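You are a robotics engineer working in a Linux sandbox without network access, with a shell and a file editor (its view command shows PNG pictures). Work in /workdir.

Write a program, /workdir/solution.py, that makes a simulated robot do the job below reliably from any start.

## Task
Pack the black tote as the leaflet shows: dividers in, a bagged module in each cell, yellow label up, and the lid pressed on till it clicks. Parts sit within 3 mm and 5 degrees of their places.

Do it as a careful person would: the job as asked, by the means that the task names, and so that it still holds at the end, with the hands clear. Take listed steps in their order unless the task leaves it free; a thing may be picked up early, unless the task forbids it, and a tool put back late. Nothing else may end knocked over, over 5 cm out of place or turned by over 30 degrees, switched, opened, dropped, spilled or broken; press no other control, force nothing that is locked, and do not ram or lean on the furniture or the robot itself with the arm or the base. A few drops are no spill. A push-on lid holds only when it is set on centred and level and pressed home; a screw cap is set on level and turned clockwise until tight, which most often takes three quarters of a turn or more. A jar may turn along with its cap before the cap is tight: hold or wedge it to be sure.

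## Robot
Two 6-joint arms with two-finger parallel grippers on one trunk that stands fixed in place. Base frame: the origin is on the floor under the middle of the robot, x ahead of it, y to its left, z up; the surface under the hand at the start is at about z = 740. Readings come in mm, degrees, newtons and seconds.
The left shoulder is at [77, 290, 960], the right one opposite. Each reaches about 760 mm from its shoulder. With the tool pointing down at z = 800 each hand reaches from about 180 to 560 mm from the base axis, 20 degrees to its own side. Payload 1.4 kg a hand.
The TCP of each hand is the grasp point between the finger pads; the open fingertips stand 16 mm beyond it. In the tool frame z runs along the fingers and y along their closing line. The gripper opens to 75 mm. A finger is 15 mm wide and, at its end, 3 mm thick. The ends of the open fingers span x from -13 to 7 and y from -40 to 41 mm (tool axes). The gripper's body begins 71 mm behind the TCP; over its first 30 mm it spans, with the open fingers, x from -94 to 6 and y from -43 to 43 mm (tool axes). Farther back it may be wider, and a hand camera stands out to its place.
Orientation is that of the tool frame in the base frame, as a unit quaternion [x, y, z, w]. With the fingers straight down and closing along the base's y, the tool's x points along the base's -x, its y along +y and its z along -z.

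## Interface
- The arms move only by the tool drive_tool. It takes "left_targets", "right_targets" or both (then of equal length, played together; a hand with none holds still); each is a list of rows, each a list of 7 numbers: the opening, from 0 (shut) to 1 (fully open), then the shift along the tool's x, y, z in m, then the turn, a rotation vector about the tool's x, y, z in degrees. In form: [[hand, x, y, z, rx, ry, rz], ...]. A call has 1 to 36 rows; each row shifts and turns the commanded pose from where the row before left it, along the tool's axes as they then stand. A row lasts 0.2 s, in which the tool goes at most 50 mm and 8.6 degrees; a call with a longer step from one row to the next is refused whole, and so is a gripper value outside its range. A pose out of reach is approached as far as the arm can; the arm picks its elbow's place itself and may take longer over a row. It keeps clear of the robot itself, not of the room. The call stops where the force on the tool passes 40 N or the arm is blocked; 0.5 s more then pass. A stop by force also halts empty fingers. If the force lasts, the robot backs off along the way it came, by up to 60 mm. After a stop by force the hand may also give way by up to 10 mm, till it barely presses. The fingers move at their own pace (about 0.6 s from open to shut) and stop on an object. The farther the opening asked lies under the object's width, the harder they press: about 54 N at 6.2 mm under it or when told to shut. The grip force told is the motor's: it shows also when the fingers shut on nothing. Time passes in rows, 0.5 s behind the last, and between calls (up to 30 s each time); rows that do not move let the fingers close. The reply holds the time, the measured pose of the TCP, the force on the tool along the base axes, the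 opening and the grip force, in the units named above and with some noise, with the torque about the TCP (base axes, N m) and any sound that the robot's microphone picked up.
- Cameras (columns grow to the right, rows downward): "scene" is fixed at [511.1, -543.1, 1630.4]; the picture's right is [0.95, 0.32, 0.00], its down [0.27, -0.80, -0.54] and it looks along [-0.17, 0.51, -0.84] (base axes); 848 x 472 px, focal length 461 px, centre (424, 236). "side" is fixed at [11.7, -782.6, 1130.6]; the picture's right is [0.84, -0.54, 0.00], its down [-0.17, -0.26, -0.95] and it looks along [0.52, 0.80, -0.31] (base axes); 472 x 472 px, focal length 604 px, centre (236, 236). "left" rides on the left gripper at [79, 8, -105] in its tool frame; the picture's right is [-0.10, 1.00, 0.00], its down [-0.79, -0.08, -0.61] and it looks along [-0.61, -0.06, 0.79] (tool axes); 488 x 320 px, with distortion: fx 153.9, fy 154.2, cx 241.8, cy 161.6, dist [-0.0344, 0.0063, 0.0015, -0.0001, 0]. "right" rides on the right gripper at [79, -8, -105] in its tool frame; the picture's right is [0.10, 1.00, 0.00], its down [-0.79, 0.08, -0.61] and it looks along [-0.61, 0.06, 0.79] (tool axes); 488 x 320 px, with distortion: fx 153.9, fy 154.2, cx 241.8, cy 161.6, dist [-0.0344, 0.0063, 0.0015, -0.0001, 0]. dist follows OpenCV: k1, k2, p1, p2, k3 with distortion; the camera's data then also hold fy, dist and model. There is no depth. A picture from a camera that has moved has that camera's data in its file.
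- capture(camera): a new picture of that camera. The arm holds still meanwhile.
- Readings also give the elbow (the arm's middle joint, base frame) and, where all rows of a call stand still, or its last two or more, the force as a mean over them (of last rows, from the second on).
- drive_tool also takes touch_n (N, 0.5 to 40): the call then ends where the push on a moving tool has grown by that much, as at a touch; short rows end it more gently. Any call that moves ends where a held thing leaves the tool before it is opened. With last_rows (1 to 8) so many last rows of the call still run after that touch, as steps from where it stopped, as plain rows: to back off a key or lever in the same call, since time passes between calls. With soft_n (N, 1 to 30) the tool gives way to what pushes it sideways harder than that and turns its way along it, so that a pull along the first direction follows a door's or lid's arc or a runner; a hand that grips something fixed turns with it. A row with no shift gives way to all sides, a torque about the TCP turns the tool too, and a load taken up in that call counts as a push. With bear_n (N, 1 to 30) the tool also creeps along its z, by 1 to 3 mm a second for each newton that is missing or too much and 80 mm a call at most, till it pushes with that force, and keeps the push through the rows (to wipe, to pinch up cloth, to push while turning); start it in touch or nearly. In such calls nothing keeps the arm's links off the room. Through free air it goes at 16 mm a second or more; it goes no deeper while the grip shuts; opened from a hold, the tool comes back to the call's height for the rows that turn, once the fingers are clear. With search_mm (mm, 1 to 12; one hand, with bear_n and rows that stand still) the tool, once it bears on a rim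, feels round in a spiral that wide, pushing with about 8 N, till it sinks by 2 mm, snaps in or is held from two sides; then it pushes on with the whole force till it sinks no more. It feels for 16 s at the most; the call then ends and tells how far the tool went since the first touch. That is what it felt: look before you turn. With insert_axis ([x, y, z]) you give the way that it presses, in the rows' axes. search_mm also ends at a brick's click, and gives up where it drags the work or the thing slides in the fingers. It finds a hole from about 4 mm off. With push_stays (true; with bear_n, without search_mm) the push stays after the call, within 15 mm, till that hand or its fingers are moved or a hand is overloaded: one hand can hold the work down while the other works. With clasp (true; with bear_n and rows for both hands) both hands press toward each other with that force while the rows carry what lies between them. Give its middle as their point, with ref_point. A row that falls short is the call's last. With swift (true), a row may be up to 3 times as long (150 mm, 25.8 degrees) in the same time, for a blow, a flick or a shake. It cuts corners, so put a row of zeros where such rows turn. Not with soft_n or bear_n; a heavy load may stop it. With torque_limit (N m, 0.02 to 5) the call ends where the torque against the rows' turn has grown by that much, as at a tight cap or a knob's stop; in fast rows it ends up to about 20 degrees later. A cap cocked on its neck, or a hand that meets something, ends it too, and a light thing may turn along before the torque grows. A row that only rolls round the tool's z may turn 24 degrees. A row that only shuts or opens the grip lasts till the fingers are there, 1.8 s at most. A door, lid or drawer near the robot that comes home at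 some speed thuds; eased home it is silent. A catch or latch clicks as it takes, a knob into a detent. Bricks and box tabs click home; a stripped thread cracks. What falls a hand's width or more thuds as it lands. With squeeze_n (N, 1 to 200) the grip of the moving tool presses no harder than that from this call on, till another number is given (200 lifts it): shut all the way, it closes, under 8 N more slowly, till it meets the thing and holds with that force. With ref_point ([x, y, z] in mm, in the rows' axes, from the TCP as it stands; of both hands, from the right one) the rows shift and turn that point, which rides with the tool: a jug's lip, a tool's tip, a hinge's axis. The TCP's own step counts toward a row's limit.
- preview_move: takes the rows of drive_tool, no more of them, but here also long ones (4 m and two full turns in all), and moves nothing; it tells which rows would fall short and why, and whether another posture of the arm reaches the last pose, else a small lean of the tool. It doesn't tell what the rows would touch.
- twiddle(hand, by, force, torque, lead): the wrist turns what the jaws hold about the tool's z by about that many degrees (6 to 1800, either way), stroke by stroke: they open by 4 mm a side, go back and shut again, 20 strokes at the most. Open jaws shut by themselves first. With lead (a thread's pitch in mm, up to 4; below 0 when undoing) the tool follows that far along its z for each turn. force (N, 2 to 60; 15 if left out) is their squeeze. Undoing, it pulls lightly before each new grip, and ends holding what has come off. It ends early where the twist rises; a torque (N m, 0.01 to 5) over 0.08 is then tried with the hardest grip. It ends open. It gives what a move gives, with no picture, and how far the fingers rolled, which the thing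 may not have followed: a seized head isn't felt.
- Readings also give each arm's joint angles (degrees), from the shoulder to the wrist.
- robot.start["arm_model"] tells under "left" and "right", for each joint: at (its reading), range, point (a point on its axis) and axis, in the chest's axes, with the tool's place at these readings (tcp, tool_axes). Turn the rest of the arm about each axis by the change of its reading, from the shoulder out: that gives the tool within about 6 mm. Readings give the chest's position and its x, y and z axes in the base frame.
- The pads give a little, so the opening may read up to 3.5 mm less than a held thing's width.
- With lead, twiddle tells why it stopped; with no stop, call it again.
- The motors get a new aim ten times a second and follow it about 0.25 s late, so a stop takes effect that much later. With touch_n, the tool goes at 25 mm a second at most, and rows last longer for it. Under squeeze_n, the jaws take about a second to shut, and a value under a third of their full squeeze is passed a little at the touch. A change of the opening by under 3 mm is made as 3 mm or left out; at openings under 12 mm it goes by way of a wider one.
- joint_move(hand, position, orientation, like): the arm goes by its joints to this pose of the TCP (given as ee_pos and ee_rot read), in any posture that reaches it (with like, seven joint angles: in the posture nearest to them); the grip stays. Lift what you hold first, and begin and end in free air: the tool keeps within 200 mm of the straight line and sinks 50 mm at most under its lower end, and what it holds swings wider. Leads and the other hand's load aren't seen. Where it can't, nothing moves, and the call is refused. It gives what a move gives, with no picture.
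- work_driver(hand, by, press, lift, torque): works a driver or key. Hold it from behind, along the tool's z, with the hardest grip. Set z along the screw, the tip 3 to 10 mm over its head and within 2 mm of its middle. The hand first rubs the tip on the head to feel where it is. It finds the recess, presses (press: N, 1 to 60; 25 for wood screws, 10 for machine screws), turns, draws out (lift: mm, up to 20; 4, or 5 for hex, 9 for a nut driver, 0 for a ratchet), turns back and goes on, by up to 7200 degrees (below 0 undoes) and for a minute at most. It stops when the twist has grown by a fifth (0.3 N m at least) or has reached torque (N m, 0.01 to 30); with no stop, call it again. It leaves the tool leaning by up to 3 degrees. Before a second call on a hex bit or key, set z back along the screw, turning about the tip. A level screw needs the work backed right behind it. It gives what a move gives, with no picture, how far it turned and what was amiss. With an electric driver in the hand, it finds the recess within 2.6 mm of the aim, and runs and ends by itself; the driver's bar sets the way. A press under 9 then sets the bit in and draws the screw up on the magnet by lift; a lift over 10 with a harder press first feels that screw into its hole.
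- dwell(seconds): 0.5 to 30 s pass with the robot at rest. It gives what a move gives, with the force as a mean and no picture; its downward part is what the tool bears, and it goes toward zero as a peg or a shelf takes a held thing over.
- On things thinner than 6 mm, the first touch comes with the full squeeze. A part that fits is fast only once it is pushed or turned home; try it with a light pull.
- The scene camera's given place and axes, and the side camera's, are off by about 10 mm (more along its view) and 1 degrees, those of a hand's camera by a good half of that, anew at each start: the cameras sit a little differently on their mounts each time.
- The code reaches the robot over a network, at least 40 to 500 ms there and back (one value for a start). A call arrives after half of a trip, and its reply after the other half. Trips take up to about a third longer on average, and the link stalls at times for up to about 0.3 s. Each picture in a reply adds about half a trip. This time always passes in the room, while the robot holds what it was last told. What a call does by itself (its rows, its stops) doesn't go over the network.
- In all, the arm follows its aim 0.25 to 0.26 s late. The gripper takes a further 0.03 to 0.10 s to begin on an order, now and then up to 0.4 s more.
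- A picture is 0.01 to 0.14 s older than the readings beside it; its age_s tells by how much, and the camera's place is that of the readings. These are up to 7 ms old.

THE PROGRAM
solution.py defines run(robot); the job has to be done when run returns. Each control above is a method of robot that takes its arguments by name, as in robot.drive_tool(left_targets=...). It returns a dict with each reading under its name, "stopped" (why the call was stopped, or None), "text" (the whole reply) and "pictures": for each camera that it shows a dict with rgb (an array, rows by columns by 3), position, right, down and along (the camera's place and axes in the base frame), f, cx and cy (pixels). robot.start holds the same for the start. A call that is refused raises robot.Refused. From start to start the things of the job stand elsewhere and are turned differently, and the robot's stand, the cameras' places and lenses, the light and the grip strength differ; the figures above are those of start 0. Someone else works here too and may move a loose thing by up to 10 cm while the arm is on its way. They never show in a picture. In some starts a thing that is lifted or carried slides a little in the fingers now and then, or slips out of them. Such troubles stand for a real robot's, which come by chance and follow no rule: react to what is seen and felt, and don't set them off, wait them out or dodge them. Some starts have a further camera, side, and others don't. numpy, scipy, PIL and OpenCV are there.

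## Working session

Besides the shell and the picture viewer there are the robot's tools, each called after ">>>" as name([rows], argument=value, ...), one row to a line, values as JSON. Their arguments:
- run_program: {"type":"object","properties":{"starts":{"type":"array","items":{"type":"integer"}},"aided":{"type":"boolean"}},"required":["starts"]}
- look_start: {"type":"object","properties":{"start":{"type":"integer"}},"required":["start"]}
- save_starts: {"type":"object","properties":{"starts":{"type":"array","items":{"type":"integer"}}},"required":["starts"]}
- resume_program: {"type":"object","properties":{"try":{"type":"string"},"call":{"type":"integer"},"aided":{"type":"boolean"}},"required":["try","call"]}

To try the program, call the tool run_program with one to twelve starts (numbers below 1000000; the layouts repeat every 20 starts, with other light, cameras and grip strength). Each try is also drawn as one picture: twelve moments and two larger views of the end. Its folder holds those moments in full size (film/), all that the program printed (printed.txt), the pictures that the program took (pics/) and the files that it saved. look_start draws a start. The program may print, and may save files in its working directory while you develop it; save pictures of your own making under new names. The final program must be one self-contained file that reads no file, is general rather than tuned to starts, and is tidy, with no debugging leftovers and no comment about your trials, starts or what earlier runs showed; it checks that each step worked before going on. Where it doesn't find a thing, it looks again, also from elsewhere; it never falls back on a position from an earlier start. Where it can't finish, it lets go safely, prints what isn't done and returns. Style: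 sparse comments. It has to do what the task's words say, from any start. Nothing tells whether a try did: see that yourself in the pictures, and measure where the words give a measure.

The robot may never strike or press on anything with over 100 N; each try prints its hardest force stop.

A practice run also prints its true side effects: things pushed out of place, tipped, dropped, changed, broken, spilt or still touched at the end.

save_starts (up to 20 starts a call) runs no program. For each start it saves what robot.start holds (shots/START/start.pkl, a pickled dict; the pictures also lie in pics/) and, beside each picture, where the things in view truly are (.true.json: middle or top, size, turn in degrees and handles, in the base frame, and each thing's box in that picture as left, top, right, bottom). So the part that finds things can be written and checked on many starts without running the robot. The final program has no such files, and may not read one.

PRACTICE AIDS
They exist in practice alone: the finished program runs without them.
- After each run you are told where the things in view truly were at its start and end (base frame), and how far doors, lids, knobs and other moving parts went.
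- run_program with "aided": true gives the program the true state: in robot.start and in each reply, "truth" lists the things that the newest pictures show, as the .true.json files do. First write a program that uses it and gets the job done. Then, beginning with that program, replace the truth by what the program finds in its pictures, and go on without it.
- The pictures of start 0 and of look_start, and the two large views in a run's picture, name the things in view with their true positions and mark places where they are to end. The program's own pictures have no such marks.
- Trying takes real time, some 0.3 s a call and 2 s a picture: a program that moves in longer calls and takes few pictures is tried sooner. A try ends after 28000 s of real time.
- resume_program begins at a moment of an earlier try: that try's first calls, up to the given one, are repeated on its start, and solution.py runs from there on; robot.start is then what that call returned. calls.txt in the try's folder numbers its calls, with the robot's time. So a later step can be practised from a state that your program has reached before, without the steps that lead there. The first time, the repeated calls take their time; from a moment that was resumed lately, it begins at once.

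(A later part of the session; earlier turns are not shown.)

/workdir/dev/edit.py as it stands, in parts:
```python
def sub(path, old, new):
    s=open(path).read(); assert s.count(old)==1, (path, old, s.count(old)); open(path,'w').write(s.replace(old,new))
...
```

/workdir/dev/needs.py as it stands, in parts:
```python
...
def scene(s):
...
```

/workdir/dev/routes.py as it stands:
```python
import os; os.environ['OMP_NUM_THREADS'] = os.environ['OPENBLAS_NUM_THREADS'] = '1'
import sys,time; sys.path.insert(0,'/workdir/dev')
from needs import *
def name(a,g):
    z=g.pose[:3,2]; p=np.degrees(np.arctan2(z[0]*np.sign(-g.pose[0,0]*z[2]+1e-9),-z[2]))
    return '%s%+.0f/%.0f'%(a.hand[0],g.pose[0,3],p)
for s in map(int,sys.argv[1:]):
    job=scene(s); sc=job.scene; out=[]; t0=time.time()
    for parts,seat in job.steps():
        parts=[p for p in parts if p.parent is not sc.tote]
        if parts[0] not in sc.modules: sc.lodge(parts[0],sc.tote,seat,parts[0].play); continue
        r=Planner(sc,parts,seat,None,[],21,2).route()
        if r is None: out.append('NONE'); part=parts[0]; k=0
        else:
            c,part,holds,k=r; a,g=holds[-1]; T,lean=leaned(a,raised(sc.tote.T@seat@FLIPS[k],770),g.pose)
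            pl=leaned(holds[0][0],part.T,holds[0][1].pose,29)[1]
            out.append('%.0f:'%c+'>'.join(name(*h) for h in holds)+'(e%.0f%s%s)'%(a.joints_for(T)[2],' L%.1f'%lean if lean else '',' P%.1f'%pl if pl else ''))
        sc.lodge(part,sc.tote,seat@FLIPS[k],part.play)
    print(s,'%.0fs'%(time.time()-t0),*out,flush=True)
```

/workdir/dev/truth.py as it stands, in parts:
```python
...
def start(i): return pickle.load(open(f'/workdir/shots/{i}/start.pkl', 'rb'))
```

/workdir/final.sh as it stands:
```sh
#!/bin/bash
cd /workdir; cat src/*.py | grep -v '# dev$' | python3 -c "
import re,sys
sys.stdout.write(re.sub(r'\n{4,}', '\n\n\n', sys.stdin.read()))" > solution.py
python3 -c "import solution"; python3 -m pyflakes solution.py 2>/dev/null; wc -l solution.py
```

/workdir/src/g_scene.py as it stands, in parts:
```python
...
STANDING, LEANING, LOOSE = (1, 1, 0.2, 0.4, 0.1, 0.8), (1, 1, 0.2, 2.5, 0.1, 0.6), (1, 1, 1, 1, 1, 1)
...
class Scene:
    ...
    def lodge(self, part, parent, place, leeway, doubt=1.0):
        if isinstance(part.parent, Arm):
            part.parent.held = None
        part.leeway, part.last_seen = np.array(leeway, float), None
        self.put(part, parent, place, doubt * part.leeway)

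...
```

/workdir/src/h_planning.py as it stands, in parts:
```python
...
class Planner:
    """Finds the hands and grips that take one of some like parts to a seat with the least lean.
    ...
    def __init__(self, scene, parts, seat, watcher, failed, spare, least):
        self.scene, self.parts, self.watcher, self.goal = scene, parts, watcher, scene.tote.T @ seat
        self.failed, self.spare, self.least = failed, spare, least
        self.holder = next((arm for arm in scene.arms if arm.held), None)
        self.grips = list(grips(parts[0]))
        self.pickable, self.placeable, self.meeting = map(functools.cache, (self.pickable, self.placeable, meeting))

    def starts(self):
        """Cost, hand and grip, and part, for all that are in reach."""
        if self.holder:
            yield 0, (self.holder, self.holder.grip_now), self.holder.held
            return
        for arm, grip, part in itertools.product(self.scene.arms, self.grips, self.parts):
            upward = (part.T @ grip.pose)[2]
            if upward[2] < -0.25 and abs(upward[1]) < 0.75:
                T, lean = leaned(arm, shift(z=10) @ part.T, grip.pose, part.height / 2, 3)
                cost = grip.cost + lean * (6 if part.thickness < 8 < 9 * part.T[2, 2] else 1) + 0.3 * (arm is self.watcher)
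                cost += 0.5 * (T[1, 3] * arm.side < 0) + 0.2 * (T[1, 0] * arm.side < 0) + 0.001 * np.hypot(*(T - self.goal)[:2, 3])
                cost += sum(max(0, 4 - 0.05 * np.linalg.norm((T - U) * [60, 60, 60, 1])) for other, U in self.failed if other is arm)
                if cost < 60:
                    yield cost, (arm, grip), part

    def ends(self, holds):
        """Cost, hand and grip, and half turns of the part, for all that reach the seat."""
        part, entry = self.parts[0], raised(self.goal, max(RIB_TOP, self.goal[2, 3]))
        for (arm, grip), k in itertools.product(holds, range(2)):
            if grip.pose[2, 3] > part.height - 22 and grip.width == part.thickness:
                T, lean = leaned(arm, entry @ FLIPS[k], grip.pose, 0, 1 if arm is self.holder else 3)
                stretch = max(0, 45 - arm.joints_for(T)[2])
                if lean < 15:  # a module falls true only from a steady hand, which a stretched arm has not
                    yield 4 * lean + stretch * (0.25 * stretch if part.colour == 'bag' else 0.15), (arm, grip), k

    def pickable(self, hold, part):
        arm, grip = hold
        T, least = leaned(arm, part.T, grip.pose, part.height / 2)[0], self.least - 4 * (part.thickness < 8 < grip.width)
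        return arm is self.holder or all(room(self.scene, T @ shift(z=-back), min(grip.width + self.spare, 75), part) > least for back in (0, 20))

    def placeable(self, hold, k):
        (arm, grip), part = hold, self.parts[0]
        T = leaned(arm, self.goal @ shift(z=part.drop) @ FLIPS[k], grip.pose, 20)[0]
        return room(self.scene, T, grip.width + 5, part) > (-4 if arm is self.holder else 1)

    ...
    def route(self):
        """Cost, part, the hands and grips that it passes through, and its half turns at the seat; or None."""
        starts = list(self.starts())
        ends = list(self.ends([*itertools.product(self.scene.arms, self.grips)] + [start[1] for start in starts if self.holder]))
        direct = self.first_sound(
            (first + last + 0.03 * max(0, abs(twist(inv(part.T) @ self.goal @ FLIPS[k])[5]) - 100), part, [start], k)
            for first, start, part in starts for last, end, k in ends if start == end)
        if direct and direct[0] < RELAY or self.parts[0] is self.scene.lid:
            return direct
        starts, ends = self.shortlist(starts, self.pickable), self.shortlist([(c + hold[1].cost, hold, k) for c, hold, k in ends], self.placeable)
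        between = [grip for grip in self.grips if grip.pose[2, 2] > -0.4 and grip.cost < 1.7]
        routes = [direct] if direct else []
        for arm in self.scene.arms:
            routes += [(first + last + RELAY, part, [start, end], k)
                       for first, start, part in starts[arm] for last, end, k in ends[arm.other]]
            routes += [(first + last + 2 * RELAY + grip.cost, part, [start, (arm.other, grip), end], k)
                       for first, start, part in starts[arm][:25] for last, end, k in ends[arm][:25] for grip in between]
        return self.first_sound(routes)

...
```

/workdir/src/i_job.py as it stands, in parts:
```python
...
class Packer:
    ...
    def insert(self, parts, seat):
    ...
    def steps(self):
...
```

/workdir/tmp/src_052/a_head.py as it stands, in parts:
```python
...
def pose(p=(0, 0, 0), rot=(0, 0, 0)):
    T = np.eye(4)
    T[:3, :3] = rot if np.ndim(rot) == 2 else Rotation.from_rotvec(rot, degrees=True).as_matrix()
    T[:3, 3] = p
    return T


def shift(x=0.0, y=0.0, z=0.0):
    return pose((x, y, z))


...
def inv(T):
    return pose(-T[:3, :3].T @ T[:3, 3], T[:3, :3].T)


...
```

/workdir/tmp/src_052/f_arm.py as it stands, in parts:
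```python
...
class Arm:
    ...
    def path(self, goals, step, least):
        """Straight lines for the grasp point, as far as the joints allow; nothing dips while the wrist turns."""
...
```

```bash
cd /workdir && PYTHONPATH=dev python3 - <<'EOF'
from edit import *
sub(H, """        self.holder = next((arm for arm in scene.arms if arm.held), None)
""", """        self.hold = next(((arm, arm.grip_now) for arm in scene.arms if arm.held), None)
""")
sub(H, """        if self.holder:
            yield 0, (self.holder, self.holder.grip_now), self.holder.held
            return
""", """        if self.hold:
            yield 0, self.hold, self.hold[0].held
            return
""")
sub(H, """    def ends(self, holds):""", """    def ends(self):""")
sub(H, """        for (arm, grip), k in itertools.product(holds, range(2)):
""", """        holds = [*itertools.product(self.scene.arms, self.grips)] + [self.hold] * bool(self.hold)
        for (arm, grip), k in itertools.product(holds, range(2)):
""")
sub(H, "0, 1 if arm is self.holder else 3)", "0, 1 if (arm, grip) == self.hold else 3)")
sub(H, "return arm is self.holder or all(", "return hold == self.hold or all(")
sub(H, "(-4 if arm is self.holder else 1)", "(-4 if hold == self.hold else 1)")
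sub(H, """        starts = list(self.starts())
        ends = list(self.ends([*itertools.product(self.scene.arms, self.grips)] + [start[1] for start in starts if self.holder]))
""", """        starts, ends = list(self.starts()), list(self.ends())
""")
EOF
grep -n "holder\b" src/h_planning.py; cat dev/needs.py; cat tmp/routes_old.txt | cut -c1-260; (time python3 dev/routes.py 9 17 14 6 8) 2>&1 | cut -c1-300
```

```text
import sys; sys.path.insert(0,'/workdir/dev')
from lib import *
TOTES=[(480,-20),(430,-120),(480,30),(430,-70),(480,-20),(480,-120),(530,30),(430,-20),(530,30),(530,30),(480,30),(430,-20),(430,80),(480,30),(530,-120),(480,-20),(430,80),(580,-70),(480,-20),(480,80)]
def scene(s):
    class R: start=start(s)
    job=Packer(R); sc=job.scene; tr=truth(s); g=lambda n:[x for x in tr if n in x['name']]
    at=lambda x:shift(*x['centre'][:2],740)@turn(z=x['yaw'])
    sc.put(sc.nest,None,shift(*TOTES[s%20],740)@turn(z=90),np.ones(6))
    if g('divider holder'):
        T=at(g('divider holder')[0])
        if g('short') and apply(inv(T),g('short')[0]['centre'])[1]>0: T=T@turn(z=180)
    else:
        L=g('long divider'); T=at(g('short')[0]); 
        if apply(inv(T),L[0]['centre'])[1]<0: T=T@turn(z=180)
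        T=T@shift(y=54)
    sc.put(sc.card_holder,None,T,np.ones(6))
    M=g('bagged'); c=g('bag holder')[0]['centre'] if g('bag holder') else np.mean([m['centre'] for m in M],0)
    sc.put(sc.bag_holder,None,shift(*c[:2],740)@turn(z=M[0]['yaw']),np.ones(6))
    sc.put(sc.lid,None,at(g('lid')[0]) if g('lid') else shift(*(sc.nest.T[:2,3]-[180,0]),740)@turn(z=90),np.ones(6))
    for t in sc.all:
        if t not in sc.known: sc.belief.add(t,np.ones(6))
    return job
if __name__=='__main__':
  for s in range(20):
    job=scene(s); sc=job.scene; floor=shift(z=7)
    def best(part,T,lowest,arm,pivot):
        o=[]
        for pitch,off,flip in itertools.product((-20,0,20,35,45,55),part.offsets,FLIPS):
            E,l=leaned(arm,shift(z=lowest-T[2,3])@T@flip,grasp_pose(part,off,pitch),pivot,3)
            o.append((l+0.01*abs(pitch),l,pitch,off,E))
        for _,l,p,off,E in sorted(o,key=lambda x:x[0]):
            if l<90 and job.room(E,part.thickness+6,part)>1: return l
        return 99
    f=lambda part,T,z,pv:'%2.0f/%-2.0f'%tuple(best(part,T,z,a,pv) for a in sc.arms)
    print('%2d'%s,sc.nest.T[:2,3].astype(int),'pick',*[f(p,p.T,750,26) for p in [sc.short,sc.longs[2]]],'far mod',f(sc.modules[0],max(sc.modules,key=lambda m:np.hypot(m.T[0,3]-60,m.T[1,3]+300)).T,750,29),
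      '| seat S',f(sc.short,sc.tote.T@floor@turn(z=90),750,20),'L',*[f(sc.longs[0],sc.tote.T@floor@shift(y=y),750,20) for y in (-31,0,31)],
      'M',*[f(sc.modules[0],sc.tote.T@floor@shift(x,y),775,20) for x,y in ((44,-46),(44,-15),(-44,-46))],'lid',f(sc.lid,sc.tote.T,802,0))
0 7s 2:l+0/-43(e63) 1:r+0/-35(e59) 0:r+0/-20(e52) 0:r+0/-20(e66) 1:r+0/10(e56) 0:r+0/-10(e50) 0:r+0/-0(e54) 0:r+0/-0(e68)
1 8s 0:r+0/-10(e63) 0:r+0/-0(e66) 0:r+0/-0(e77) 1:r+0/10(e77) 0:r+0/-10(e79) 1:r+0/-10(e90) 1:r+0/-10(e100) 1:r+0/-10(e108)
2 9s 1:l+0/-28(e56) 2:l+0/-35(e76) 1:r+0/-35(e60) 1:r+0/-28(e62) 1:r+0/-35(e52) 1:r+0/-28(e60) 0:r+0/-20(e64) 0:r+0/-10(e65)
3 8s 0:r+0/-20(e62) 0:r+0/-10(e63) 0:r+0/-10(e75) 0:r+0/-10(e84) 0:r+0/-10(e72) 0:r+0/-10(e83) 0:r+0/-0(e86) 1:r+0/-0(e108)
4 9s 2:l-13/-35(e57) 1:r+0/-35(e59) 0:r+0/-20(e52) 0:r+0/-20(e66) 1:r+0/-28(e54) 0:r+0/-20(e62) 0:r+0/-10(e66) 0:r+0/-10(e78)
5 9s 1:r+0/10(e58) 0:r+0/-10(e54) 0:r+0/-10(e68) 0:r+0/-0(e71) 0:r+0/-10(e57) 0:r+0/-10(e72) 0:r+0/-10(e84) 1:r+0/-10(e94)
6 13s 11:l+13/-66(e58 P4.5) 4:r+25/-50(e45) 2:r+13/-43(e51) 4:r+0/-35(e50) 7:r-13/40(e43) 5:r-13/20(e47) 6:r+0/-35(e59 P3.8) 9:r+0/-20(e55 P5.5)
7 8s 1:r+0/-28(e59) 0:r+0/-20(e61) 0:r+0/-10(e59) 0:r+0/-10(e70) 0:r+0/-10(e60) 0:r+0/-10(e73) 0:r+0/-10(e84) 1:r+0/-0(e84)
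8 9s 4:l+0/-58(e51) 4:r+25/-50(e45) 2:r+13/-43(e51) 1:r+0/-35(e50) 6:l-25/-58(e47) 3:r+13/20(e47) 4:r+0/-28(e49 P2.2) 6:r+0/-28(e65 P1.8)
9 10s 12:r+25/-58(e33) 4:r+25/-50(e45) 2:r+13/-43(e51) 1:r+0/-35(e50) 5:r-13/-58(e46) 2:r+13/-43(e53) 2:r+13/10(e55) 2:r+0/-20(e55)
10 7s 2:l+0/-35(e62) 2:r+0/-43(e57) 1:r+0/-35(e60) 1:r+0/-28(e62) 1:r+0/-35(e52) 1:r+0/-28(e60) 0:r+0/-20(e64) 0:r+0/-10(e65)
11 9s 1:r+0/-28(e59) 0:r+0/-20(e61) 0:r+0/-10(e59) 0:r+0/-10(e70) 0:r+0/-10(e60) 0:r+0/-10(e73) 0:r+0/-10(e84) 0:r+0/-10(e93)
12 7s 1:l+0/-28(e84) 1:r+0/-35(e51) 1:r+0/-28(e51) 1:r+0/-28(e64) 1:r+0/-28(e55) 0:r+0/-20(e58) 0:r+0/-10(e55) 1:r-13/-10(e62)
13 8s 1:l+0/-28(e56) 2:l+0/-35(e76) 1:r+0/-35(e60) 1:r+0/-28(e62) 1:r+0/-35(e52) 1:r+0/-28(e60) 0:r+0/-20(e64) 0:r+0/-10(e65)
14 10s 4:r+0/30(e40) 1:r+0/-35(e52) 0:r+0/-20(e55) 0:r+0/-10(e60) 4:r+0/30(e43) 0:r+0/-20(e52) 0:r+0/-10(e63) 0:r+0/-10(e76)
15 9s 2:l+0/-35(e54) 1:r+0/-35(e59) 0:r+0/-20(e52) 0:r+0/-20(e66) 1:r+0/-28(e54) 0:r+0/-20(e62) 0:r+0/-10(e66) 0:r+0/-10(e78)
16 8s 1:l+0/-20(e80) 1:l+0/-20(e91) 1:r+0/-28(e51) 1:r+0/-28(e64) 1:r+0/-28(e55) 0:r+0/-20(e58) 0:r+0/-10(e55) 0:r+0/-10(e67)
17 34s 41:r-25/-35>l+25/-74(e33 L2.8) 15:r-25/-58(e33) 5:r+0/-50(e48) 4:r+0/-35(e50) 42:r+0/-58(e34 L7.2) 14:r+25/-58(e34) 13:r+0/-43(e50 P7.8) 13:r+0/-58(e74 P6.8)
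18 9s 2:l+0/-35(e54) 1:r+0/-35(e59) 0:r+0/-20(e52) 0:r+0/-20(e66) 1:r+0/-28(e54) 0:r+0/-20(e62) 0:r+0/-10(e66) 0:r+0/-10(e78)
19 8s 1:l+0/-20(e57) 2:l+0/-35(e81) 2:r+0/-43(e57) 1:r+0/-35(e57) 2:r+13/-43(e54) 1:r+0/-35(e56) 1:r+0/-28(e61) 1:r+13/-10(e51)
9 44s 24:r+25/-50>l-25/-58(e51) 5:r+25/-58(e57) 2:r+13/-43(e51) 1:r+0/-35(e50) 6:r-13/-66(e56) 2:r+13/-43(e53) 2:r+13/10(e55) 2:r+0/-20(e55)
17 69s 27:r-13/-28>l+32/-82(e43) 26:r-25/-35>l+25/-74(e53) 6:r-13/-50(e49) 4:r+0/20(e55) 65:r+13/-58(e33 L7.0) 28:r+25/-66(e42 P7.0) 4:r+0/-43(e50) 13:r+0/-58(e74 P6.8)
14 18s 14:r-25/-50(e45) 1:r+0/-35(e52) 0:r+0/-20(e55) 0:r+0/-10(e60) 8:r+25/-58(e48) 0:r+0/-20(e52) 0:r+0/-10(e63) 0:r+0/-10(e76)
6 17s 11:l+13/-66(e58 P4.5) 10:r+25/-50(e45) 2:r+13/-43(e51) 4:r+0/-35(e50) 11:r-25/40(e44) 5:r-25/20(e50) 6:r+0/-35(e59 P3.8) 9:r+0/-20(e55 P5.5)
8 13s 4:l+0/-58(e51) 5:l-25/-58(e69) 2:r+13/-43(e51) 1:r+0/-35(e50) 7:r-13/-58(e49) 3:r+0/30(e55) 4:r+0/-35(e59 P2.8) 6:r+0/-28(e65 P1.8)

real	2m42.938s
user	2m12.001s
sys	0m24.059s
```

```bash
cd /workdir && ./final.sh && cp solution.py tmp/solution_063.py && rm -rf tmp/src_063 && cp -r src tmp/src_063 && md5sum solution.py && grep -n -E "log\(|trace|snapshot|# dev|pickle|open\(" solution.py; diff tmp/solution_052.py solution.py
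```

```text
1752 solution.py
8853cbed861506afd0802a223e65efcd  solution.py
271:    red, blue = np.log(r / g), np.log(b / g)
286:        'card top': card * (1 - by_label) * ramp(np.log(light), -0.9, 0.5),
1040c1040
<         axes = part.T[:3, :3]
---
>         axes, marks = part.T[:3, :3], Thing('', part.solids[1:], part)  # labels and cut edges blur least into the dark
1044,1045c1044,1045
<             shifts, doubt = corners((0,), (0,), np.arange(-1, 9)), np.maximum(part.play, (0, 0, 1.5, 0, 0.7, 0))
<         self.put(part, self.tote, part.place @ shift(*best_shift(views, part, self.known, shifts @ axes.T, 1.5)[1] @ axes), doubt)
---
>             shifts, doubt = corners((0,), (0,), np.arange(9)), np.maximum(part.play, (0, 0, 1.5, 0, 0.7, 0))
>         self.put(part, self.tote, part.place @ shift(*best_shift(views, marks, self.known, shifts @ axes.T, 1.5)[1] @ axes), doubt)
1141a1142,1143
>     if part.colour == 'bag':  # a nearly level hand reaches farthest; it holds the near corner, to keep its camera off the tote
>         sides += [(np.eye(4), height, 8, thickness, (-32,), (82,), 0)]
1217c1219
<         self.holder = next((arm for arm in scene.arms if arm.held), None)
---
>         self.hold = next(((arm, arm.grip_now) for arm in scene.arms if arm.held), None)
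1223,1224c1225,1226
<         if self.holder:
<             yield 0, (self.holder, self.holder.grip_now), self.holder.held
---
>         if self.hold:
>             yield 0, self.hold, self.hold[0].held
1236c1238
<     def ends(self, holds):
---
>     def ends(self):
1238a1241
>         holds = [*itertools.product(self.scene.arms, self.grips)] + [self.hold] * bool(self.hold)
1241,1243c1244,1247
<                 T, lean = leaned(arm, entry @ FLIPS[k], grip.pose, 0, 1 if arm is self.holder else 3)
<                 if lean < 15:
<                     yield 4 * lean + 0.15 * max(0, 45 - arm.joints_for(T)[2]), (arm, grip), k
---
>                 T, lean = leaned(arm, entry @ FLIPS[k], grip.pose, 0, 1 if (arm, grip) == self.hold else 3)
>                 stretch = max(0, 45 - arm.joints_for(T)[2])
>                 if lean < 15:  # a module falls true only from a steady hand, which a stretched arm has not
>                     yield 4 * lean + stretch * (0.25 * stretch if part.colour == 'bag' else 0.15), (arm, grip), k
1248c1252
<         return arm is self.holder or all(room(self.scene, T @ shift(z=-back), min(grip.width + self.spare, 75), part) > least for back in (0, 20))
---
>         return hold == self.hold or all(room(self.scene, T @ shift(z=-back), min(grip.width + self.spare, 75), part) > least for back in (0, 20))
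1253c1257
<         return room(self.scene, T, grip.width + 5, part) > (-4 if arm is self.holder else 1)
---
>         return room(self.scene, T, grip.width + 5, part) > (-4 if hold == self.hold else 1)
1265,1266c1269
<         starts = list(self.starts())
<         ends = list(self.ends([*itertools.product(self.scene.arms, self.grips)] + [start[1] for start in starts if self.holder]))
---
>         starts, ends = list(self.starts()), list(self.ends())
1557c1560
<         """Makes sure that the held part and the tote are both seen."""
---
>         """Makes sure that the tote is seen, and the held part too unless the tote and the hand hide it."""
1562c1565,1566
<             if tote_seen and share(found[part]) > 0.4:
---
>             hidden = found[part][1] < 12 and part.T[2, 3] < CARD_TOP
>             if tote_seen and (hidden or share(found[part]) > 0.4):
```

```bash
cd /workdir && cat > dev/replan.py <<'EOF'
"""Plans from holding states, as a check that each hand-over brings the seat nearer."""
import os; os.environ['OMP_NUM_THREADS'] = os.environ['OPENBLAS_NUM_THREADS'] = '1'
import sys,time; sys.path.insert(0,'/workdir/dev')
from needs import *
for s,dx in (17,0),(17,-5),(17,-10),(17,5),(9,0):
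    job=scene(s); sc=job.scene; sc.nest.place=shift(x=dx)@sc.nest.place
    for parts,seat in job.steps():
        parts=[p for p in parts if p.parent is not sc.tote]
        if parts[0] not in sc.modules: sc.lodge(parts[0],sc.tote,seat,parts[0].play); continue
        for step in range(5):
            c,part,holds,k=Planner(sc,[a.held for a in sc.arms if a.held] or parts,seat,None,[],21,2).route()
            print(s,dx,step,'%.1f'%c,[(a.hand,g.pose[:3,3].round().tolist()) for a,g in holds],flush=True)
            if step and len(holds)==1: break
            a,g=holds[1 if step else 0]
            if isinstance(part.parent,Arm): part.parent.held=None
            sc.lodge(part,a,inv(g.pose),LOOSE); a.held,a.width=part,g.width
        break
EOF
time python3 dev/replan.py
```

```text
17 0 0 27.2 [('right', [-13.0, 0.0, 63.0]), ('left', [32.0, -0.0, 59.0])]
17 0 1 25.7 [('right', [-13.0, 0.0, 63.0]), ('left', [32.0, -0.0, 59.0])]
17 0 2 0.7 [('left', [32.0, -0.0, 59.0])]
17 -5 0 26.5 [('right', [-13.0, 0.0, 63.0]), ('left', [32.0, -0.0, 59.0])]
17 -5 1 25.0 [('right', [-13.0, 0.0, 63.0]), ('left', [32.0, -0.0, 59.0])]
17 -5 2 0.0 [('left', [32.0, -0.0, 59.0])]
17 -10 0 26.5 [('right', [-13.0, 0.0, 63.0]), ('left', [32.0, -0.0, 59.0])]
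17 -10 1 25.0 [('right', [-13.0, 0.0, 63.0]), ('left', [32.0, -0.0, 59.0])]
17 -10 2 0.0 [('left', [32.0, -0.0, 59.0])]
17 5 0 36.6 [('right', [-13.0, 0.0, 63.0]), ('left', [32.0, -0.0, 59.0])]
17 5 1 35.1 [('right', [-13.0, 0.0, 63.0]), ('left', [32.0, -0.0, 59.0])]
17 5 2 10.1 [('left', [32.0, -0.0, 59.0])]
9 0 0 24.1 [('right', [25.0, -0.0, 61.0]), ('left', [-25.0, 0.0, 60.0])]
9 0 1 20.4 [('right', [25.0, -0.0, 61.0]), ('left', [-25.0, 0.0, 60.0])]
9 0 2 0.0 [('left', [-25.0, 0.0, 60.0])]
real	1m53.995s
user	1m30.447s
sys	0m21.866s
```

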